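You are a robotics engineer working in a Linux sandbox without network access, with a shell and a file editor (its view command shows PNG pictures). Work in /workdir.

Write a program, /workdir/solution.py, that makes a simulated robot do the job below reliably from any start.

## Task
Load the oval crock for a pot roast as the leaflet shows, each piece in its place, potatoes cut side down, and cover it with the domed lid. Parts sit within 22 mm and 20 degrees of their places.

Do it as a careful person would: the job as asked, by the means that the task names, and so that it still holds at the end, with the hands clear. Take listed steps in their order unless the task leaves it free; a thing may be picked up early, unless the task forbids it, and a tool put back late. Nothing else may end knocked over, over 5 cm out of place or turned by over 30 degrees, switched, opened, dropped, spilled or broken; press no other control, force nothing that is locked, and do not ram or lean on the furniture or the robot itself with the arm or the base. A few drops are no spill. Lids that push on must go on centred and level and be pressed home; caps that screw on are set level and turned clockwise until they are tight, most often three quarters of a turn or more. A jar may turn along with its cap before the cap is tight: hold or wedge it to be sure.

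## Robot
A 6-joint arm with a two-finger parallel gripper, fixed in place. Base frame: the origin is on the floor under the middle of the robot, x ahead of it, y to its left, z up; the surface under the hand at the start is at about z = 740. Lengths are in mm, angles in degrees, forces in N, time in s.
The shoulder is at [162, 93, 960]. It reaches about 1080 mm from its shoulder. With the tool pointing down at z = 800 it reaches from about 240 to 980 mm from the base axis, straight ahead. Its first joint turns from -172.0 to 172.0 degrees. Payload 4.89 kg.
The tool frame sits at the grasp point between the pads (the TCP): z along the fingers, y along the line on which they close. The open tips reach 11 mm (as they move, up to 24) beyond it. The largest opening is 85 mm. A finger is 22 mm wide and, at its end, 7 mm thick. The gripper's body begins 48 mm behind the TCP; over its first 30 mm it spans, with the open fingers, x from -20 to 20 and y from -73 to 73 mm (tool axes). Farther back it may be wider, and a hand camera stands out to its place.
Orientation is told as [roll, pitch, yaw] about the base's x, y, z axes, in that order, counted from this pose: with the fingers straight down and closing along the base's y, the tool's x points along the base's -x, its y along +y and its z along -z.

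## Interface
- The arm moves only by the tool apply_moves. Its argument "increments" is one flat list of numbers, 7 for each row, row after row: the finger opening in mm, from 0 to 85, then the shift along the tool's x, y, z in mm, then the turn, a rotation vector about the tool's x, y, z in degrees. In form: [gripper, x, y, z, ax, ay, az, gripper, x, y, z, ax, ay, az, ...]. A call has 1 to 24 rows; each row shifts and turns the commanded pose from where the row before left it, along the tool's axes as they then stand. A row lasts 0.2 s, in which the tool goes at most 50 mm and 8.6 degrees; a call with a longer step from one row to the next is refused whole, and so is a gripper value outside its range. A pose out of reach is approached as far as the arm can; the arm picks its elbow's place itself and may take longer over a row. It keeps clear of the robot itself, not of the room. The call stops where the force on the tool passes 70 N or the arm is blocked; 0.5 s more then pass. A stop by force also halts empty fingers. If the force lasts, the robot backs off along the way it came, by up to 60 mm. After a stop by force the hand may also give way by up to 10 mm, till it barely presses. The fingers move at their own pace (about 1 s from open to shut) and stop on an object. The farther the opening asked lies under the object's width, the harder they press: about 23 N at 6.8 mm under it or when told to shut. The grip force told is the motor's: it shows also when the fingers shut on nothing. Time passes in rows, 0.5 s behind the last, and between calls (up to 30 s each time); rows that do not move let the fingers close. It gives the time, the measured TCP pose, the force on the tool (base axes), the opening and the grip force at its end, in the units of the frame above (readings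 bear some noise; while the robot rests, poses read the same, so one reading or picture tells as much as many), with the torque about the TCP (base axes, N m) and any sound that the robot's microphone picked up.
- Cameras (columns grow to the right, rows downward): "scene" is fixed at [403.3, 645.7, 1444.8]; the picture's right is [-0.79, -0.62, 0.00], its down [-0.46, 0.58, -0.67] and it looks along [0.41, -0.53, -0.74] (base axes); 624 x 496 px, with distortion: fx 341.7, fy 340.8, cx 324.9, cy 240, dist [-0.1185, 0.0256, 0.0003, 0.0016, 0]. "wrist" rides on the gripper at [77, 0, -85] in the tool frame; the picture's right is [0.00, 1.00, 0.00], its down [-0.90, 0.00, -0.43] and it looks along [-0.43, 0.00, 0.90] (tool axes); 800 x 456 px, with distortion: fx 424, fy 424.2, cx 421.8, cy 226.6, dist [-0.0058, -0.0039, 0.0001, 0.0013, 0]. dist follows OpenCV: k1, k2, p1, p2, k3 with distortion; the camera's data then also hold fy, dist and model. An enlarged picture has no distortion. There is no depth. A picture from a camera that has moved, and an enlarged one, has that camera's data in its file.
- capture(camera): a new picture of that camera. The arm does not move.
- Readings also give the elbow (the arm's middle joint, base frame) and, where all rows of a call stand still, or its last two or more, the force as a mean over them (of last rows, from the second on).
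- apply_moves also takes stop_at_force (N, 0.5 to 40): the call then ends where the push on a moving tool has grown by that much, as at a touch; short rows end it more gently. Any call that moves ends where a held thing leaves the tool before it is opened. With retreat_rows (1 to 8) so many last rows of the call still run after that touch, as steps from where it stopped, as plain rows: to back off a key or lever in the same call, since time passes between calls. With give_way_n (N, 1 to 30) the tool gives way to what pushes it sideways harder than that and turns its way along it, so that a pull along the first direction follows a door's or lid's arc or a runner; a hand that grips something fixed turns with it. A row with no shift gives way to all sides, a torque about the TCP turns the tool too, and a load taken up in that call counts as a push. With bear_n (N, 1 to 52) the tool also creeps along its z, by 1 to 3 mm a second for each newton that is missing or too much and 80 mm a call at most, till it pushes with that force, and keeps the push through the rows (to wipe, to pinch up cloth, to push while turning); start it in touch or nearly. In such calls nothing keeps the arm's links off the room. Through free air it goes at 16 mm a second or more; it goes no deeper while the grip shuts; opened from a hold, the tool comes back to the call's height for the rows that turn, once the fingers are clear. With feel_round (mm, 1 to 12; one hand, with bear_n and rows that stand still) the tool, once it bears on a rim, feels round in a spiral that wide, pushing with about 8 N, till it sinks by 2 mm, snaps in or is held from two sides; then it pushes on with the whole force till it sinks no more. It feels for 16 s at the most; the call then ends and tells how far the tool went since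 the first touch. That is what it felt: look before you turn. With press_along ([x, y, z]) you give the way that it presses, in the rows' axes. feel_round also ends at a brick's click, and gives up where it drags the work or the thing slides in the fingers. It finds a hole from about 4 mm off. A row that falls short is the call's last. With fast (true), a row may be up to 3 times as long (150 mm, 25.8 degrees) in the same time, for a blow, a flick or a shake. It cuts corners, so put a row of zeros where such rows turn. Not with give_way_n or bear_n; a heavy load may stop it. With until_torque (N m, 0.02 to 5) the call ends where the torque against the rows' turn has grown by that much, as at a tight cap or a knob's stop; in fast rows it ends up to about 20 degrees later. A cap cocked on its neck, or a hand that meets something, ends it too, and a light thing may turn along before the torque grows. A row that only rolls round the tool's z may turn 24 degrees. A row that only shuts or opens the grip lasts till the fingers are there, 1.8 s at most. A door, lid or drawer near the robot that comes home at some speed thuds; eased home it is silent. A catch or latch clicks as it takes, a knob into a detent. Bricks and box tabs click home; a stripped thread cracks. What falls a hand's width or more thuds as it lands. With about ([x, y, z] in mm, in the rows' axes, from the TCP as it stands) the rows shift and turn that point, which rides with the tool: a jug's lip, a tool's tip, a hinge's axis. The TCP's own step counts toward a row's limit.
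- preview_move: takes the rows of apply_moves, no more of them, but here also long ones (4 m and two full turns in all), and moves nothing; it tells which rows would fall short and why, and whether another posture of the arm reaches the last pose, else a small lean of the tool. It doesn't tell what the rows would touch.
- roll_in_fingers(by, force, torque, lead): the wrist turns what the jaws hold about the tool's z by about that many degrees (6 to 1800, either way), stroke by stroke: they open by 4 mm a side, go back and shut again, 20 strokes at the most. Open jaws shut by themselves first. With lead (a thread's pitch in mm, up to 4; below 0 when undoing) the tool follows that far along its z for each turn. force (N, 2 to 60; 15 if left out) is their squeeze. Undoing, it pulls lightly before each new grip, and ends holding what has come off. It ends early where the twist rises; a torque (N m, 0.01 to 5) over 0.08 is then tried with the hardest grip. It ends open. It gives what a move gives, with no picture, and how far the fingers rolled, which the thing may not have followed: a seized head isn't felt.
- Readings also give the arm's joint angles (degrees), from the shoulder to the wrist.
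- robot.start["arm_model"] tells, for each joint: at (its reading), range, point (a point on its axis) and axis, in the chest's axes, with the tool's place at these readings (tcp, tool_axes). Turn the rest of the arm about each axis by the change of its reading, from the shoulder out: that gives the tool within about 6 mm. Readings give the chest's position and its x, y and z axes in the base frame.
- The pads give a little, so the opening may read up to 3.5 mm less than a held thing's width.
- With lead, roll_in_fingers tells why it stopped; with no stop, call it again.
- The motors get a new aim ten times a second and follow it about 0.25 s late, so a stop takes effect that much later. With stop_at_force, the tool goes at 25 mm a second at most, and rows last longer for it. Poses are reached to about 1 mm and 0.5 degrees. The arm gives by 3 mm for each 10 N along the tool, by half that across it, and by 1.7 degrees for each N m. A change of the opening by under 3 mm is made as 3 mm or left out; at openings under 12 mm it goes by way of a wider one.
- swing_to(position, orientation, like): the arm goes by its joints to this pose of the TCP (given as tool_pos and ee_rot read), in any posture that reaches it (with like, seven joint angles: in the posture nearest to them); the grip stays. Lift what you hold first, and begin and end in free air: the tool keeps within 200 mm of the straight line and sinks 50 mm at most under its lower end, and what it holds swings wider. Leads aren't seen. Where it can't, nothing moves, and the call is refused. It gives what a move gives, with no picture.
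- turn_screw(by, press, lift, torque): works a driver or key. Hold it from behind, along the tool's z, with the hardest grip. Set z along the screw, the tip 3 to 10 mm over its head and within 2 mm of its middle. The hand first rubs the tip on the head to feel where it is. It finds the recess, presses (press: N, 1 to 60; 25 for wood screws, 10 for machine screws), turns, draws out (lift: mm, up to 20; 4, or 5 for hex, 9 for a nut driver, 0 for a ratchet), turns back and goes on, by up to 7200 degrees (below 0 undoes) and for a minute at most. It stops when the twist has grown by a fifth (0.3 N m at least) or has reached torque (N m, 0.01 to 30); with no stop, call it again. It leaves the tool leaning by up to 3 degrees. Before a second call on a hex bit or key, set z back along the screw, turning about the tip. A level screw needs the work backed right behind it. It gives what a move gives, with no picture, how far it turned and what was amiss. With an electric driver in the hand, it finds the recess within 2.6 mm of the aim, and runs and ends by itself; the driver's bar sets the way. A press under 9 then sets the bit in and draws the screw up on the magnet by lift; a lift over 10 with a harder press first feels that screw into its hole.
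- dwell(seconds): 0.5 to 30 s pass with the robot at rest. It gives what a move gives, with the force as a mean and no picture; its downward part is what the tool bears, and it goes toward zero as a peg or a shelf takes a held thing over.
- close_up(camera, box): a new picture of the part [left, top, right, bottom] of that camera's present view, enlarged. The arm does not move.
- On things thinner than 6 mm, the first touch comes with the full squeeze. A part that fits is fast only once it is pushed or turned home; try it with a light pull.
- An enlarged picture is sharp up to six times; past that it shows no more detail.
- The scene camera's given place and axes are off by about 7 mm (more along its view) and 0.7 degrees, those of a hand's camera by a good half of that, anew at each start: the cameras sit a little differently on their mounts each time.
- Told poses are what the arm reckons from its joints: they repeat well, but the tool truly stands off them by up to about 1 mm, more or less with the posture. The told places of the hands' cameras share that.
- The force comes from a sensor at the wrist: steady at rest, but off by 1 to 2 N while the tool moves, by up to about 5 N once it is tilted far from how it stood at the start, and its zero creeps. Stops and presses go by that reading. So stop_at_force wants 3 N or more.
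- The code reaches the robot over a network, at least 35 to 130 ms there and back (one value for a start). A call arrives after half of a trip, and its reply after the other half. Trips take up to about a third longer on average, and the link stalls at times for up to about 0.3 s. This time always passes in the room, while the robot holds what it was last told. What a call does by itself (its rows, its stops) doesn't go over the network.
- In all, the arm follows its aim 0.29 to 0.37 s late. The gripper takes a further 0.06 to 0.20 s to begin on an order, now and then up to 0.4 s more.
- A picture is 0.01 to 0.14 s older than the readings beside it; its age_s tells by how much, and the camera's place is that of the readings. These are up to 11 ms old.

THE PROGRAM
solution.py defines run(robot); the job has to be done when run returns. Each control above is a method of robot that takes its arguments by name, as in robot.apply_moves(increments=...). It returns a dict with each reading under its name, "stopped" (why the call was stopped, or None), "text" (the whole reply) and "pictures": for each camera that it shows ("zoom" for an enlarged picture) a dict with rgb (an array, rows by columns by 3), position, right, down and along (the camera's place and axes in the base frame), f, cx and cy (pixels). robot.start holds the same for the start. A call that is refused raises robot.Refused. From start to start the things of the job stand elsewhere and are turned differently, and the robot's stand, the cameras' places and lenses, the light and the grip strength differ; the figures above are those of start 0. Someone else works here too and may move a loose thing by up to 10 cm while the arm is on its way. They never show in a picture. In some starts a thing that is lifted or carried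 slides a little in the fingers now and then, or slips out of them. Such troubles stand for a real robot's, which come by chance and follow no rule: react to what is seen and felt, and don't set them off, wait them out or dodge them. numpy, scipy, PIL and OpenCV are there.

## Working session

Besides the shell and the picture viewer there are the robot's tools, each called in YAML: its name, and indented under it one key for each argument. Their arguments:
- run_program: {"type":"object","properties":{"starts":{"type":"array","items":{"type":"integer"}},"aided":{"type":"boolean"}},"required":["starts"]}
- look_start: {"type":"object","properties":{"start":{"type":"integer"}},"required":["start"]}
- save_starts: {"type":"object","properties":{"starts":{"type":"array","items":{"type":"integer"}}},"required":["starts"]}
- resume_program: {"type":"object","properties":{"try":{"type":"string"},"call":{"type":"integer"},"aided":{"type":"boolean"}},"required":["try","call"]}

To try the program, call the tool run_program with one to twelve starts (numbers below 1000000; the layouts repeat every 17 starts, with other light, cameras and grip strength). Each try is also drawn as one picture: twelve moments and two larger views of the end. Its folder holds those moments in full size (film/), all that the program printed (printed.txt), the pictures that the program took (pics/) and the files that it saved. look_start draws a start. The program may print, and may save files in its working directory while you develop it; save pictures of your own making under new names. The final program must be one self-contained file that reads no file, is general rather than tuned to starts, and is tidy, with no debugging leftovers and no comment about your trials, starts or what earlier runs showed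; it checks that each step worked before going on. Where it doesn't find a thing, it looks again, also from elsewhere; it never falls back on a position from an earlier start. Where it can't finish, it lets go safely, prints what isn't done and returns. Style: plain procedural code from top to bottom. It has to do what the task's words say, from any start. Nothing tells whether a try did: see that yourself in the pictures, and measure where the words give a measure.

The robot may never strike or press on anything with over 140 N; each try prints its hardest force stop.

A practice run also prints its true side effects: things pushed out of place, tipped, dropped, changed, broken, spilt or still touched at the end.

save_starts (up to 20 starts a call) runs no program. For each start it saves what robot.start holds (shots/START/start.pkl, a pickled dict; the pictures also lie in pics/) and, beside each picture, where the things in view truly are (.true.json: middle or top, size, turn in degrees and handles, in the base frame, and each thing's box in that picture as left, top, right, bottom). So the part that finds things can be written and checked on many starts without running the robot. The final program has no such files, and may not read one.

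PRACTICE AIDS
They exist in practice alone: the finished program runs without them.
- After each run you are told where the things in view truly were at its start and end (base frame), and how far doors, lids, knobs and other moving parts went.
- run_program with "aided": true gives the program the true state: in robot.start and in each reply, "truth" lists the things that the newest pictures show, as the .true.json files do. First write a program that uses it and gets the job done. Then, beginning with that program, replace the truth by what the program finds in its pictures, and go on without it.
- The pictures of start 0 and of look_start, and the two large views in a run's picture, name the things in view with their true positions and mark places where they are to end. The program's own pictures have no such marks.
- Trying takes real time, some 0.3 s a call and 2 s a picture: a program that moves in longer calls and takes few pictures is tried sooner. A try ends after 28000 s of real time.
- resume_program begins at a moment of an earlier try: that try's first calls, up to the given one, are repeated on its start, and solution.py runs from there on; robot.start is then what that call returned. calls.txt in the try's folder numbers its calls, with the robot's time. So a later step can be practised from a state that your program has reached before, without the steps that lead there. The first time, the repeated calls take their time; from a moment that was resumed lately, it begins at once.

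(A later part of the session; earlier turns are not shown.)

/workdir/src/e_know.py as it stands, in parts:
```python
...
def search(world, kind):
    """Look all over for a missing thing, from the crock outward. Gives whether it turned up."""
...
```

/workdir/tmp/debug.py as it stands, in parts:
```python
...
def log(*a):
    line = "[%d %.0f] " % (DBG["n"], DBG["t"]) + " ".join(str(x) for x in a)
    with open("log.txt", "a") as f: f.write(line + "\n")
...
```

```bash
cd /workdir && cat > tmp/odd.py <<'E'
# odd.py run [pattern]: print only the moves with something unusual
import sys,re
txt=open(f'/workdir/runs/{sys.argv[1]}/log.txt').read()
blocks=re.split(r'(?m)^(?=\[\d+ \d+\] MOVE)',txt)
pat=sys.argv[2] if len(sys.argv)>2 else 'False|FAILED|LOST|SEARCH|FOUND|Trace|staging|text:|stop: s'
for b in blocks[1:]:
    if re.search(pat,b):
        for l in b.rstrip().split('\n'):
            l=re.sub(r' +',' ',l).replace('[ ','[').replace(' ]',']').replace(' sz','');l=re.sub(r'crock (q\S+) err.*',r'crock \1',l)
            print(l[:175])
        print()
E
python3 tmp/odd.py 014_start1 'False|FAILED|LOST|MOVE cel'; python3 tmp/odd.py 014_start2 'False|FAILED|LOST|MOVE oni|MOVE butt'
```

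```text
[58 138] MOVE onion[909. 92.1 757.9] y3 t0 q0.99 -> [830.9 390.9 754.] cost 0.1 [0. 0. 352.5] [0. 0. 322.5] 
[61 146] aim pic 20 None q0.99 err[62. 12.1 -0.1] ty-101.0 tt0
[61 146] pick False gap 71.1 F [0. 0.9 0.]
[66 157] LOST onion[909. 92.1 757.9] y3 t0 q0.99 err[62. 12.1 -0.1] ty-101.0 tt0
[66 157] FOUND onion[847.3 80.5 757.9] y-3 t0 q1.00 err[0.3 0.5 -0.1] ty-101.0 tt0

[274 626] MOVE celery[847. 31.3 756.9] y-5 t0 q1.00 -> [832.1 506.9 753.] cost 0.9 [0. -5. 270.] [0. -5. 270.] 
[277 636] aim pic 70 (array([-0.4, -0.7, 0.]), 0) q1.00 
[280 642] fingers 37 -> 44.5 (33.1 N) [847.3 31.8 774.3 0. -5. -95.3] F [-0.7 0.1 4.1]
[281 644] pick True gap 44.5 F [0.8 0.8 -0.2]
[284 652] set_down pic 71 [831.5 505.6 770.4 0. -5. 89.1] 
[287 660] stop: touch [830.3 505.1 770.3] F [0.7 0.5 0.8]
[288 661] fingers 57 -> 57.4 (0.1 N) [830.3 505.2 770.3 0.1 -4.9 89.4] F [0.8 0.4 0.6]
[291 667] inspected pic 72 celery[830.7 506.5 753.] y179 t0 q1.00 crock q0.94

[291 667] MOVE celery[766.1 131.5 757.] y85 t0 q1.00 -> [827.9 275.4 753.] cost 8.7 [8. -10. 270.] [8. -10. 90.] 
[294 676] aim pic 73 (array([0.8, 0.3, 0.]), 0) q1.00 
[297 681] fingers 37 -> 48.3 (36.0 N) [765. 130.2 778.6 8. -10. -5.1] F [-0.2 0.6 1.4]
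[298 682] pick True gap 48.3 F [0.6 0.5 -1.]
[300 687] set_down pic 74 [826.2 277.3 774.6 8. -10. -91.4] 
[302 693] stop: touch [825.7 277.2 774.4] F [0.5 1.3 0.7]
[303 695] fingers 57 -> 57.4 (0.0 N) [825.7 277.1 774.5 8.4 -10. -91.6] F [0.4 1.4 0.2]
[306 701] inspected pic 75 celery[829.9 273.3 753.] y-2 t0 q0.85 crock q0.96

[27 50] MOVE onion[953.1 -195.7 757.] y-12 t18 q1.00 -> [837. 284.3 754.] cost 1.6 [0. -20. 352.5] [0. -20. 277.5] 
[29 72] aim pic 14 (array([0.3, -0.2, -0.8]), 0) q1.00 err[-0.6 -1. -0.8] ty95.0 tt20
[32 78] fingers 41 -> 47.5 (34.4 N) [954.7 -194.5 774.2 -5. -2.8 -17.9] F [-0.8 -0.2 4.2]
[33 79] pick True gap 47.5 F [-0.9 -1.3 -1.]
[35 84] set_down pic 15 [832.4 283.9 772.8 -0. -20. 7.7] err[-0.8 -0.8 -1.4] ty123.0 tt3
[38 90] fingers 61 -> 61.2 (0.1 N) [833.5 284.1 770.3 0. -20.5 8.] F [-1.8 -1.4 1.]
[42 98] inspected pic 16 onion[836.8 284.4 754.] y19 t0 q1.00 err[-1.2 -0.6 -0.] ty123.0 tt0 crock q0.98

[42 98] MOVE onion[908.1 -8.6 757.9] y2 t0 q1.00 -> [836.5 344.7 754.] cost 0.1 [0. 0. 345.] [0. 0. 322.5] 
[45 107] aim pic 17 (array([-0.7, -0.2, 0.]), 0) q0.77 err[-1.6 -0.8 -0.1] ty-100.0 tt0
[48 112] fingers 41 -> 48.4 (37.1 N) [907.3 -8.9 773.7 0.1 -0.1 -13.4] F [-2.2 -0.5 4.6]
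[49 114] pick True gap 48.4 F [-1. -0.6 -0.3]
[51 118] set_down pic 18 [836.6 344.6 769.9 0. 0. 52.8] err[-1.3 -0.6 0.1] ty-34.0 tt0
[54 124] fingers 61 -> 60.8 (0.0 N) [837.5 345.2 769.9 -0.1 0. 52.8] F [-0.5 -0.8 0.2]
[57 130] inspected pic 19 onion[837.7 344.7 754.] y64 t0 q0.93 err[-0.3 -1.3 -0.] ty-34.0 tt0 crock q0.98

[57 130] MOVE onion[785.1 4.4 757.9] y2 t0 q1.00 -> [837.4 222.6 754.] cost 0.2 [0. 0. 15.] [0. 0. 322.5] 
[60 138] aim pic 20 (array([-0.4, -0.5, -0.]), 0) q0.80 err[-1.2 -1.1 -0.1] ty-162.0 tt0
[63 144] fingers 41 -> 48.8 (37.6 N) [785.5 3.8 772.5 0. -0.2 17.9] F [-1.3 0.1 4.1]
[64 146] pick True gap 48.8 F [-0.4 -0.7 0.6]
[66 149] set_down pic 21 [838.1 223. 768.7 0. 0. 52.9] err[-1.7 -1. -0.2] ty-128.0 tt0
[68 155] stop: touch [838.4 222.9 768.6] F [-1.1 -1.3 1.1]
[69 156] fingers 61 -> 61.2 (0.0 N) [838.4 222.9 768.6 -0.2 0.2 53.4] F [-1.8 -0.7 0.6]
[72 163] inspected pic 22 onion[837.7 223.7 754.] y41 t0 q0.93 err[-1.3 -0.3 -0.] ty-127.0 tt0 crock q0.98

[292 652] MOVE butter[749.4 -140.6 756.4] y8 t0 q1.00 -> [834.4 237.8 824.8] cost 0.1 [0. 0. 0.] [0. 0. 270.] 
[295 659] aim pic 65 (array([0.5, -0.2, -0.]), 0) q1.00 
[298 664] stop: stopped in row 2: the held thing left the tool; the commanded pose is now the measured one [750. -141. 775.4] F [-2.2 0.3 -0.3]
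[298 664] fingers 26 -> 26.4 (0.0 N) [750. -141. 775.4 0.1 -0.1 7.1] F [-2.2 0.3 -0.3]
[299 666] fingers 34 -> 34.4 (0.0 N) [750. -141. 775.4 0.1 -0.1 7.1] F [-2. 0.2 -0.1]
[300 667] fingers 25 -> 24.4 (0.0 N) [750. -141. 775.4 0.1 -0.1 7.1] F [-2. 0.4 -0.6]
[301 668] fingers 34 -> 34.4 (0.1 N) [750. -141. 775.4 0.1 -0.1 7.1] F [-2.3 0.6 -0.2]
[302 670] fingers 24 -> 23.6 (0.7 N) [750. -141. 775.4 0.1 -0.1 7.1] F [-1.8 0.2 -0.3]
[303 671] fingers 34 -> 33.6 (0.1 N) [750. -141. 775.4 0.1 -0.1 7.1] F [-2.2 0.6 -0.1]
[304 672] fingers 44 -> 43.6 (0.1 N) [750. -141. 775.4 0.1 -0.1 7.1] F [-1.9 0.4 -0.1]
[305 673] pick False gap 43.6 F [-2.1 0. 0.3]

[309 679] MOVE butter[749.6 -141.2 756.4] y5 t0 q0.94 -> [834.4 237.8 824.8] cost 0.2 [0. 0. 270.] [0. 0. 270.] 
[311 683] aim pic 68 (array([-0.3, -1.9, -0.]), 2) q0.72 
[314 688] stop: stopped in row 2: the held thing left the tool; the commanded pose is now the measured one [748.7 -142.8 775.] F [-1.9 -1.2 0.8]
[314 688] fingers 26 -> 26.4 (0.2 N) [748.7 -142.8 775. -0.1 0.1 -82.9] F [-1.9 -1.2 0.8]
[315 690] fingers 34 -> 34.4 (0.0 N) [748.7 -142.8 775. -0.1 0.1 -82.9] F [-1.7 -1.3 1.]
[316 691] fingers 25 -> 24.4 (0.1 N) [748.7 -142.8 775. -0.1 0.1 -82.9] F [-1.7 -1.3 1.]
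[317 692] fingers 34 -> 34.4 (0.1 N) [748.7 -142.8 775. -0.1 0.1 -82.9] F [-1.5 -1.2 0.9]
[318 694] fingers 24 -> 24.0 (1.5 N) [748.7 -142.8 775. -0.1 0.1 -82.9] F [-1.7 -1.5 1.1]
[319 695] pick True gap 23.6 F [-1.2 -0.6 0.]
[321 700] set_down pic 69 [834. 237.2 843.4 0. 0. -1.2] 
[324 705] fingers 34 -> 33.6 (0.0 N) [834.7 237.4 842.4 0. 0.1 -0.8] F [-2.1 -1.5 3.7]
[328 713] inspected pic 70 butter[831.9 237.2 824.4] y88 t6 q0.90 crock q0.98

[328 713] MOVE butter[531.1 10.6 746.5] y-12 t0 q1.00 -> [836.6 327.8 825.] cost 0.1 [0. 0. 0.] [0. 0. 270.] 
[331 722] aim pic 71 (array([0.9, -0.3, 0.]), 0) q1.00 
[334 727] stop: stopped in row 2: the held thing left the tool; the commanded pose is now the measured one [532.3 10.9 765.4] F [-1.6 0.1 0.6]
[334 727] fingers 26 -> 33.1 (0.9 N) [532.3 10.9 765.4 0.3 -0.1 -12.4] F [-1.6 0.1 0.6]
[335 728] fingers 34 -> 33.6 (0.0 N) [532.3 10.9 765.4 0.3 -0.1 -12.4] F [-1.4 -0.3 0.7]
[336 729] fingers 25 -> 24.8 (0.1 N) [532.3 10.9 765.4 0.3 -0.1 -12.4] F [-1.3 -0.4 0.5]
[337 731] fingers 34 -> 33.6 (0.2 N) [532.3 11. 765.4 0.3 -0.1 -12.4] F [-1.6 -0.3 0.4]
[338 732] fingers 24 -> 24.0 (0.4 N) [532.3 10.9 765.4 0.3 -0.1 -12.4] F [-1.4 -0.4 0.2]
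[339 734] fingers 34 -> 34.0 (0.1 N) [532.3 10.9 765.4 0.3 -0.1 -12.4] F [-1.3 -0.4 0.6]
[340 735] fingers 44 -> 43.9 (0.2 N) [532.3 10.9 765.4 0.3 -0.1 -12.4] F [-1.3 -0.2 0.4]
[341 736] pick False gap 43.9 F [-2. 0. 0.9]

[345 742] MOVE butter[531.8 10.8 746.5] y-11 t0 q1.00 -> [836.6 327.8 825.] cost 6.6 [0. 5. 270.] [0. 5. 270.] 
[347 746] aim pic 74 (array([-0.8, -0.8, -0.]), -1) q0.97 
[350 751] fingers 26 -> 27.1 (3.9 N) [530.8 8.3 772.2 0.4 5.4 -101.8] F [-1. -0.4 0.8]
[351 752] pick True gap 27.1 F [-1.8 -1. 0.2]
[353 757] set_down pic 75 [838.1 328.1 850.9 0. 5. -1.4] 
[355 761] stop: touch [838. 328.6 851.8] F [-1. 0.1 1.7]
[356 763] fingers 34 -> 33.6 (0.0 N) [838. 328.6 851.8 0.1 4.8 -1.7] F [-1.1 0. 0.6]
[360 771] inspected pic 76 butter[835.1 328.2 824.6] y85 t6 q0.97 crock q0.98
```

```bash
cd /workdir; ls; ls tmp; cat src/a_head.py src/b_see.py
```

```text
pics
runs
shots
solution.py
src
start0
tmp
a.png
base0.py
build.py
cam.py
debug.py
extra_truth.pkl
fits.pkl
lib.py
mont.py
o1.txt
o2.txt
odd.py
rows.pkl
s1.png
s2.png
show.py
sub.py
t1.py
t2.py
t3.py
t4.py
t5.py
t6.py
t7.py
t8.py
true_mount.pkl
"""Load the oval crock for a pot roast as its leaflet shows, and cover it.

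Things are found with the hand camera, by fitting the outline of each one's known shape to
several pictures. Grips and set-downs are chosen among many tool orientations, by the arm's
reach and by the room that the hand has over a height map of the table.
Lengths are in mm and angles in degrees. A pose is [x, y, z, roll, pitch, yaw].
"""
from functools import lru_cache

import cv2
import numpy as np
from scipy import ndimage
from scipy.spatial import ConvexHull
from scipy.spatial.transform import Rotation

TABLE = 740.0
FLOOR = TABLE + 6                      # the crock's floor
SEAT = TABLE + 60                      # where the lid rests on it
UP = np.array([0.0, 0.0, 1.0])

# The leaflet's steps: each kind's places as (along, across, turn), from the crock's middle.
STEPS = {
    "onion": [(0, 0, 0), (-61, 0, 0), (61, 0, 0)],
    "roast": [(0, 0, 0)],
    "potato": [(u, side * v, 0) for u, v in ((0, 80), (-88, 61), (88, 61)) for side in (1, -1)],
    "carrot": [(u, v, 0) for u in (-46, 46) for v in (-79.5, 79.5)],
    "celery": [(-115.5, 0, 90), (115.5, 0, 90)],
    "herbs": [(0, 0, 90)],
    "butter": [(-45, 0, 0), (45, 0, 0)],
    "lid": [(0, 0, 0)],
}
ON_ROAST = ("herbs", "butter")
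# The turn after which a thing looks the same; round ones are left out.
PERIODS = {"roast": 180, "celery": 180, "herbs": 180, "butter": 90, "lid": 180}


# ---------------------------------------------------------------- geometry

def unit(v):
    return v / np.maximum(np.linalg.norm(v, axis=-1, keepdims=True), 1e-9)


def turn(vector):
    return Rotation.from_rotvec(vector, degrees=True).as_matrix()


def heading(axes):
    return np.degrees(np.arctan2(axes[..., 1, 0], axes[..., 0, 0]))


def angle_of(cosine):
    return np.degrees(np.arccos(np.clip(cosine, -1, 1)))


def wrap(angle, period=360):
    return (angle + period / 2) % period - period / 2


def lathe(profile, longer=0.0, count=32):
    """Points of a round or oval body, from the (radius, height) pairs of its profile."""
    a = np.linspace(0, 2 * np.pi, count, endpoint=False)
    return np.vstack([np.c_[(r + longer) * np.cos(a), r * np.sin(a), np.full(count, z)] for r, z in profile])


def slab(length, width, heights, corner=0.5):
    """Points of a rectangle with round corners, at each of the heights."""
    a = np.radians(np.arange(7.5, 360, 15))
    x = np.sign(np.cos(a)) * (length / 2 - corner) + corner * np.cos(a)
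    y = np.sign(np.sin(a)) * (width / 2 - corner) + corner * np.sin(a)
    return np.vstack([np.c_[x, y, np.full(len(a), z)] for z in heights])


def loaf(stations, width, height, power=1.0):
    """Points of a body along x, from (x, relative size) pairs; a power under 1 makes it squarer."""
    a = np.linspace(0, 2 * np.pi, 24, endpoint=False)
    y, z = (np.sign(c) * np.abs(c) ** power / 2 for c in (np.cos(a), np.sin(a)))
    return np.vstack([np.c_[np.full(len(a), side * x), s * width * y, s * height * z]
                      for x, s in stations for side in (-1, 1)])


DOME = np.radians(np.arange(0, 91, 15))
ARCH = np.radians(np.arange(0, 181, 20))
SHAPES = {
    "onion": lathe([(27.3, -8), (27.3, 8)]),
    "roast": loaf([(10, 1), (35, .97), (58, .88), (76, .72), (86, .5), (91, .2)], 69, 58, .8),
    "potato": lathe(np.c_[20.5 * np.cos(DOME), 23 * np.sin(DOME) - 11.5]),
    "carrot": lathe([(15.6, -10), (15.6, 7), (12.5, 10)]),
    "celery": np.array([[x, 13.3 * np.cos(a), 14 * np.sin(a) - 7] for x in (-26, 26) for a in ARCH]),
    "herbs": loaf([(19, 1), (28, .6)], 22, 15),
    "butter": slab(28, 28, (-6.5, 6.5)),
    "lid": lathe([(138.5, -43.5), (138.5, -36), (105, -16), (60, -1), (20, 4)], 27.5, 64),
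    "knob": lathe([(20, -7), (20, 5), (17, 8)]),
    "crock": lathe([(122, -36), (148.3, 26), (148.3, 31.7)], 29.5, 64),
    "board": slab(390, 300, (-5, 5), 15),
    "tray": slab(280, 110, (-5, 5), 15),
    "leaflet": np.array([[x, y + .55 * z, z] for x in (-215, 215) for y in (0, 3) for z in (0, 265)]),
}
# The edges that the camera sees best, where these are not the shape's own outline.
OUTLINES = {
    "lid": lathe([(138.5, -43.5), (138.5, -38)], 27.5, 64),
    "leaflet": np.array([[x, .55 * z, z] for x in (-215, 215) for z in (0, 130)]),
}
# The room that a thing takes, where that is more than its shape.
SOLIDS = {
    "crock": np.vstack([lathe([(149, -36), (149, 36)], 29, 64), slab(426, 100, (30,))]),
    "lid": np.vstack([SHAPES["lid"], SHAPES["knob"] + (0, 0, 35.5)]),
}
# Mixes of the channels (red, warm, light) in which a thing stands out from what lies round it.
MIXES = {
    "onion": [(-1.5, -1, .3)],
    "roast": [(-.6, 0, 0), (.3, .5, 0)],
    "potato": [(.6, 0, 0), (-.6, 0, 0)],
    "carrot": [(.3, .4, 0)],
    "celery": [(-.6, 0, 0)],
    "herbs": [(-.9, 0, 0)],
    "butter": [(-1.2, 0, 0)],
    "lid": [(0, -1, 0), (0, 0, .3)],
    "knob": [(0, -.5, -.15)],
    "crock": [(0, -.5, -.15)],
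    "board": [(-1, -.7, .25)],
    "tray": [(.5, 0, 0)],
    "leaflet": [(0, -.7, .2)],
}


def new_thing(kind, centre, yaw=0.0):
    return {"kind": kind, "centre": np.array(centre, float), "axes": turn(yaw * UP), "views": [], "quality": 0.0}


def points_of(thing, shapes=SHAPES):
    return thing["centre"] + shapes.get(thing["kind"], SHAPES[thing["kind"]]) @ thing["axes"].T


def half_height(kind):
    return -SHAPES[kind][:, 2].min()


# ---------------------------------------------------------------- the hand

CAMERA = np.array([77.0, 0.0, -85.0])  # in the tool's frame


def tip_reach(gap):
    """How far the fingertips stand beyond the TCP at this opening."""
    return np.sqrt(57.5 ** 2 - (gap / 2 - 5.5) ** 2) - 33.3


def bar(a, b, radius, half_width, spacing):
    """Surface points of a finger link between two (y, z) points of the tool's frame."""
    line = np.linspace(a, b, int(np.linalg.norm(np.subtract(b, a)) / spacing) + 2)
    across = np.linspace(-half_width, half_width, int(2 * half_width / spacing) + 2)
    side = radius * unit(line[-1] - line[0])[::-1] * (1, -1)
    ends = radius * unit(line[-1] - line[0])
    rim = np.vstack([line + side, line - side, line[0] - ends, line[-1] + ends])
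    return np.array([[x, y, z] for x in across for y, z in rim])


def finger_parts(gap):
    """The convex parts of both fingers, each as points in the tool's frame; the pads come first."""
    face, tip = gap / 2, tip_reach(gap)
    joint = np.array([face + 7.7, tip - 44.5])
    heel = joint + (18, -6.5)
    swing = np.radians(40) - np.arcsin((face - 5.5) / 57.5)
    knuckle = np.array([30.6 + 32 * np.cos(swing - .19), -83.7 + 32 * np.sin(swing - .19)])
    pad = np.array([[x, face + y, tip - z] for x in (-11, -4, 4, 11) for y in (0, 7) for z in (0, 5, 11, 19, 28, 37)])
    parts = [pad, bar((face + 6, tip - 14), joint + (6, 4), 4, 8, 8), bar(joint, heel, 6, 13, 9),
             bar((13.2, -77.7), joint, 6, 19.5, 13), bar(heel, knuckle, 6, 14, 13)]
    return [part * (1, side, 1) for part in parts for side in (1, -1)]


BODY = np.vstack([
    slab(30, 60, (-64,), 10), lathe([(38, -100), (38, -140), (45, -185), (60, -240)], count=16),
    [[x, y, z] for x in (-62, -45) for y in (-15, 0, 15) for z in (-80, -120)],
    np.array([[x, y, z] for x in (-17, 0, 17) for y in (-17, 0, 17) for z in (2, -30)]) @ turn([0, -25.5, 0]).T + CAMERA])


# ---------------------------------------------------------------- pictures

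def camera_of(view):
    """The camera's true place and axes (as rows), by what is known of its mount."""
    mount = view["mount"]
    return view["position"] + mount[:3] @ view["axes"], turn(mount[3:]).T @ view["axes"]


def project(view, points):
    """Pixels of points in the base frame; those behind or far beside the camera land outside."""
    position, axes = camera_of(view)
    local = (points - position) @ axes.T
    depth = np.maximum(local[..., 2], 1)
    x, y = np.clip(local[..., 0] / depth, -1.6, 1.6), np.clip(local[..., 1] / depth, -1.6, 1.6)
    k1, k2, p1, p2, k3 = view["dist"]
    r = x * x + y * y
    scale = 1 + r * (k1 + r * (k2 + r * k3))
    return np.stack([view["f"] * (x * scale + 2 * p1 * x * y + p2 * (r + 2 * x * x)) + view["cx"],
                     view["fy"] * (y * scale + p1 * (r + 2 * y * y) + 2 * p2 * x * y) + view["cy"]], -1)


def cover(view, mask, points, value):
    cv2.fillConvexPoly(mask, cv2.convexHull(np.round(project(view, points)).astype(np.int32)), value)


def make_view(picture, pose, gap, mount):
    """A picture as channels (red, warm, light), with a mask of where the fingers do not hide it.

    Wood, greys, sun and shade differ in "warm" and "light" alone, so "red" shows just the food.
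    """
    view = {key: np.array(picture[key], float) for key in ("position", "f", "fy", "cx", "cy", "dist")}
    view["axes"] = unit(np.array([picture["right"], picture["down"], picture["along"]], float))
    view["mount"] = mount
    r, g, b = cv2.split(np.log(cv2.GaussianBlur(picture["rgb"].astype(np.float32), (0, 0), 1.0) + 8))
    view["channels"] = cv2.merge([(r - g) - .66 * (g - b), .5 * (r - g) + .75 * (g - b), (r + g + b) / 3])
    free = np.ones(r.shape, np.uint8)
    for part in finger_parts(gap):
        cover(view, free, pose[:3] + part @ tool_axes(pose[3:]).T, 0)
    view["free"] = cv2.erode(free, np.ones((15, 15), np.uint8) if mount.any() else np.ones((35, 35), np.uint8))
    return view


def sample(image, pixels):
    pixels = pixels.astype(np.float32)
    return cv2.remap(image, pixels[..., 0], pixels[..., 1], cv2.INTER_LINEAR, borderValue=0)


def edge_points(thing, view, span):
    """Seek the thing's outline in a view, up to `span` to either side of where it is expected.

    Gives, for each visible outline point: the point, its outward normal, how far out the edge
    lies from it, and the edge's strength from 0 to 1.
    """
    eye, axes = camera_of(view)
    corners = points_of(thing, OUTLINES)
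    corners = corners[(corners - eye) @ axes[2] > 30]
    if len(corners) < 3:
        return np.zeros((0, 3)), np.zeros((0, 3)), np.zeros(0), np.zeros(0)
    local = (corners - eye) @ axes.T
    ring = corners[cv2.convexHull((500 * local[:, :2] / local[:, 2:]).astype(np.float32), returnPoints=False)[:, 0]]
    sides = np.roll(ring, -1, 0) - ring
    lengths = np.linalg.norm(np.cross(sides, unit(ring - eye)), axis=1) + 1e-6
    ends = np.cumsum(lengths)
    count = int(np.clip(ends[-1] / 4, 40, 200))
    at = (np.arange(count) + .5) * ends[-1] / count
    side = np.searchsorted(ends, at)
    points = ring[side] + sides[side] * (1 - (ends[side] - at) / lengths[side])[:, None]
    normals = unit(np.cross(sides[side], points - eye))
    normals *= np.sign(((points - ring.mean(0)) * normals).sum(1))[:, None]

    step = max(np.linalg.norm(points - eye, axis=1).min() / view["f"], span / 12, .4)
    offsets = step * np.arange(-int(span / step) - 3, int(span / step) + 4)
    pixels = project(view, points[:, None] + offsets[:, None] * normals[:, None])
    seen = sample(view["free"], pixels)[:, np.abs(offsets) < 3.5 * step].all(1)
    if thing["kind"] == "onion":  # its side is the colour of wood, so only its upper rim counts
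        seen &= (points - thing["centre"]) @ thing["axes"][:, 2] > 7
    profile = sample(view["channels"], pixels) @ np.transpose(MIXES[thing["kind"]])
    drop = (profile[:, :-4] + profile[:, 1:-3] - profile[:, 3:-1] - profile[:, 4:]).max(2) / 2
    drop *= ndimage.minimum_filter1d(sample(view["free"], pixels), 5, axis=1)[:, 2:-2]
    offsets = offsets[2:-2]
    best = 1 + (drop * np.exp(-.4 * (offsets / span) ** 2))[:, 1:-1].argmax(1)
    before, peak, after = (drop[np.arange(count), best + i] for i in (-1, 0, 1))
    shift = offsets[best] + step * np.clip(.5 * (after - before) / np.maximum(2 * peak - before - after, 1e-6), -1, 1)
    strength = np.clip((peak - .03) / .05, 0, 1)
    return points[seen], normals[seen], shift[seen], strength[seen]


def equations(thing, view, span):
    """Weighted linear equations for a small shift and turn of the thing, and of the camera."""
    points, normals, shift, strength = edge_points(thing, view, span)
    eye, axes = camera_of(view)
    noise = .5 + np.linalg.norm(points - eye, axis=1) / 300
    weight = np.sqrt(strength / (1 + (shift / (.35 * span)) ** 2)) / noise / 2
    of_thing = np.c_[normals, np.radians(np.cross(points - thing["centre"], normals))]
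    of_camera = -np.c_[normals @ axes.T, np.radians(np.cross(points - eye, normals)) @ axes.T]
    return of_thing * weight[:, None], of_camera * weight[:, None], shift * weight


def nudge(thing, change):
    thing["centre"] = thing["centre"] + change[:3]
    thing["axes"] = turn(change[3:]) @ thing["axes"]


def support(thing, view):
    """How many outline points the view shows, and the share of them that lie on an edge."""
    points, _, shift, strength = edge_points(thing, view, 5)
    slack = 1.5 + np.linalg.norm(thing["centre"] - view["position"]) / 400
    return len(points), float((strength * (np.abs(shift) < slack)).sum() / max(len(points), 1))


# How far a fit may stray: x, y, z and the turns about them.
FLAT = np.array([30, 30, .05, .02, .02, 20])
FREE = np.array([20, 20, 8, 12, 12, 25])


def fit(thing, views, freedom, spans=(12, 9, 6, 4, 3, 3)):
    """A copy of the thing, moved so that its outline meets the edges in the views."""
    thing, moved = dict(thing), np.zeros(6)
    for span in spans:
        matrix, vector = np.diag(freedom ** -2.0), -moved * freedom ** -2.0
        for view in views:
            rows, _, shift = equations(thing, view, span)
            matrix, vector = matrix + rows.T @ rows, vector + rows.T @ shift
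        change = np.linalg.solve(matrix, vector)
        nudge(thing, change)
        moved += change
    counts, shares = np.reshape([support(thing, view) for view in views], (-1, 2)).T
    thing["quality"] = float(counts @ shares / max(counts.sum(), 30))
    thing["views"] = [view for view, count, share in zip(views, counts, shares) if count >= 15 and share > .4]
    return thing


def calibrate(things, mount):
    """Find how the camera sits on its mount, so that all views of each thing agree."""
    for span in (9, 7, 5, 4, 3, 3):
        hold = np.array([2.5, 2.5, 7, .4, .4, .4]) ** -2.0
        matrix, vector, parts = np.diag(hold), -mount * hold, []
        for thing in things:
            rows, camera, shift = map(np.concatenate, zip(*[equations(thing, view, span) for view in thing["views"]]))
            freedom = FREE if thing["kind"] in COLOURS else FLAT
            own = np.linalg.solve(rows.T @ rows + np.diag(freedom ** -2.0), rows.T @ np.c_[camera, shift])
            rest = camera.T @ (np.c_[camera, shift] - rows @ own)
            matrix, vector = matrix + rest[:, :6], vector + rest[:, 6]
            parts.append(own)
        change = np.linalg.solve(matrix, vector)
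        mount += change
        for thing, own in zip(things, parts):
            nudge(thing, own[:, 6] - own[:, :6] @ change)


# ---------------------------------------------------------------- finding things

def top_view(views, points):
    """The channels at a grid of points, averaged over the views, and where any view shows them."""
    total, weights = np.zeros(points.shape, np.float32), np.zeros(points.shape[:2], np.float32)
    for view in views:
        pixels = project(view, points)
        down = np.maximum(unit(view["position"] - points)[..., 2], 0)
        weight = (ndimage.uniform_filter(sample(view["free"], pixels).astype(np.float32), 7) ** 8
                  * sample(view["free"], pixels) * down ** 8).astype(np.float32)
        total += weight[..., None] * sample(view["channels"], pixels)
        weights += weight
    return total / np.maximum(weights, 1e-9)[..., None], weights > 1e-4


def grid_round(centre, reach, cell, height):
    x, y = np.meshgrid(*(np.arange(c - reach, c + reach, cell) for c in centre[:2]))
    return np.dstack([x, y, np.full(x.shape, height)])


def find_large(kind, views, centre, reach, yaws, cell=6.0):
    """Slide a large thing's outline over the table, and fit it from where it matches best."""
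    corners = OUTLINES.get(kind, SHAPES[kind])
    level = corners[np.abs(corners[:, 0]) > np.abs(corners[:, 0]).max() - .1, 2].mean() * (kind != "leaflet")
    size = int(np.abs(corners[:, :2]).max() * 1.3 / cell) + 5
    grid = grid_round(centre, reach + size * cell, cell, centre[2] + level)
    tops = [top_view([view], grid) for view in views]
    patterns = []
    for yaw in yaws:
        inside = np.zeros((2 * size + 1, 2 * size + 1), np.float32)
        cv2.fillConvexPoly(inside, cv2.convexHull(np.int32((corners @ turn(yaw * UP).T)[:, :2] / cell + size + .5)), 1)
        patterns.append(np.dstack(np.gradient(ndimage.gaussian_filter(inside, 1))))
    fits = []
    for mix in MIXES[kind]:
        slopes, shown = np.zeros(grid.shape[:2] + (2,), np.float32), np.zeros(grid.shape[:2], np.float32)
        for channels, seen in tops:
            slope = np.dstack(np.gradient(ndimage.gaussian_filter(channels @ np.float32(mix), 1)))
            seen = ndimage.binary_erosion(seen, iterations=2)
            slopes += seen[..., None] * slope / (np.linalg.norm(slope, axis=2, keepdims=True) + .02)
            shown += seen
        slopes /= np.maximum(shown, 1)[..., None]
        starts = []
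        for yaw, pattern in zip(yaws, patterns):
            _, best, _, (column, row) = cv2.minMaxLoc(cv2.matchTemplate(slopes, pattern, cv2.TM_CCORR))
            starts.append((-best, yaw, *grid[row + size, column + size, :2]))
        fits += [fit(new_thing(kind, [x, y, centre[2]], yaw), views, FLAT, (16, 12, 9, 6, 4, 4))
                 for _, yaw, x, y in sorted(starts)[:3]]
    return max(fits, key=lambda thing: thing["quality"])


# For each small piece: the ranges of its hue and its warmth, how much of the warmth counts
# as hue, and the radii of a disc that it mostly fills and of a ring that passes round it.
COLOURS = {
    "onion": ((-.17, 0), (-.15, .5), 0, 20, 35),
    "potato": ((.25, .62), (-.1, .62), 0, 14, 28),
    "carrot": ((.52, 1.5), (.55, 2), .9, 11, 24),
    "celery": ((-.8, -.25), (0, .75), 0, 17, 36),
    "herbs": ((-.45, -.1), (0, .75), 0, 17, 37),
    "butter": ((-.38, -.1), (.1, .68), 0, 10, 27),
}


def has_colour(kind, channels):
    hues, warmths, share = COLOURS[kind][:3]
    hue, warm = channels[..., 0] + share * channels[..., 1], channels[..., 1]
    return (hues[0] < hue) & (hue < hues[1]) & (warmths[0] < warm) & (warm < warmths[1])


def coloured_right(piece):
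    """Whether the inside of a fitted outline has the colour of its kind."""
    inside = piece["centre"] + .55 * SHAPES[piece["kind"]] @ piece["axes"].T
    colours = [np.zeros((0, 3))]
    for view in piece["views"]:
        pixels = project(view, inside)[None]
        colours.append(sample(view["channels"], pixels)[sample(view["free"], pixels) > 0])
    colours = np.vstack(colours)
    return len(colours) > len(inside) / 2 and bool(has_colour(piece["kind"], np.median(colours, axis=0)))


def spots(kind, grid, channels, seen):
    """Places in a top view that have the piece's colour and stand out on nearly all sides."""
    inner, outer = COLOURS[kind][3:]
    cell = grid[0, 1, 0] - grid[0, 0, 0]
    disc = cv2.getStructuringElement(cv2.MORPH_ELLIPSE, (2 * int(inner / cell) + 1,) * 2).astype(np.float32)
    inside = cv2.filter2D(channels, -1, disc / disc.sum())
    mix = np.float32(MIXES[kind][0])
    around = ndimage.gaussian_filter(channels @ mix, 2.5 / cell)
    steps = [inside @ mix - np.roll(around, np.int32(np.round(outer / cell * np.array([np.sin(a), np.cos(a)]))), (0, 1))
             for a in np.radians(np.arange(0, 360, 30))]
    steps = np.abs(steps) if kind == "potato" else np.array(steps)
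    score = np.sort(steps, axis=0)[3:8].mean(0) * ndimage.binary_erosion(seen, disc) * has_colour(kind, inside)
    score = ndimage.gaussian_filter(score, 2 / cell)
    peaks = (score == ndimage.maximum_filter(score, int(30 / cell))) & (score > .05)
    return grid[peaks][np.argsort(-score[peaks])][:20]
```

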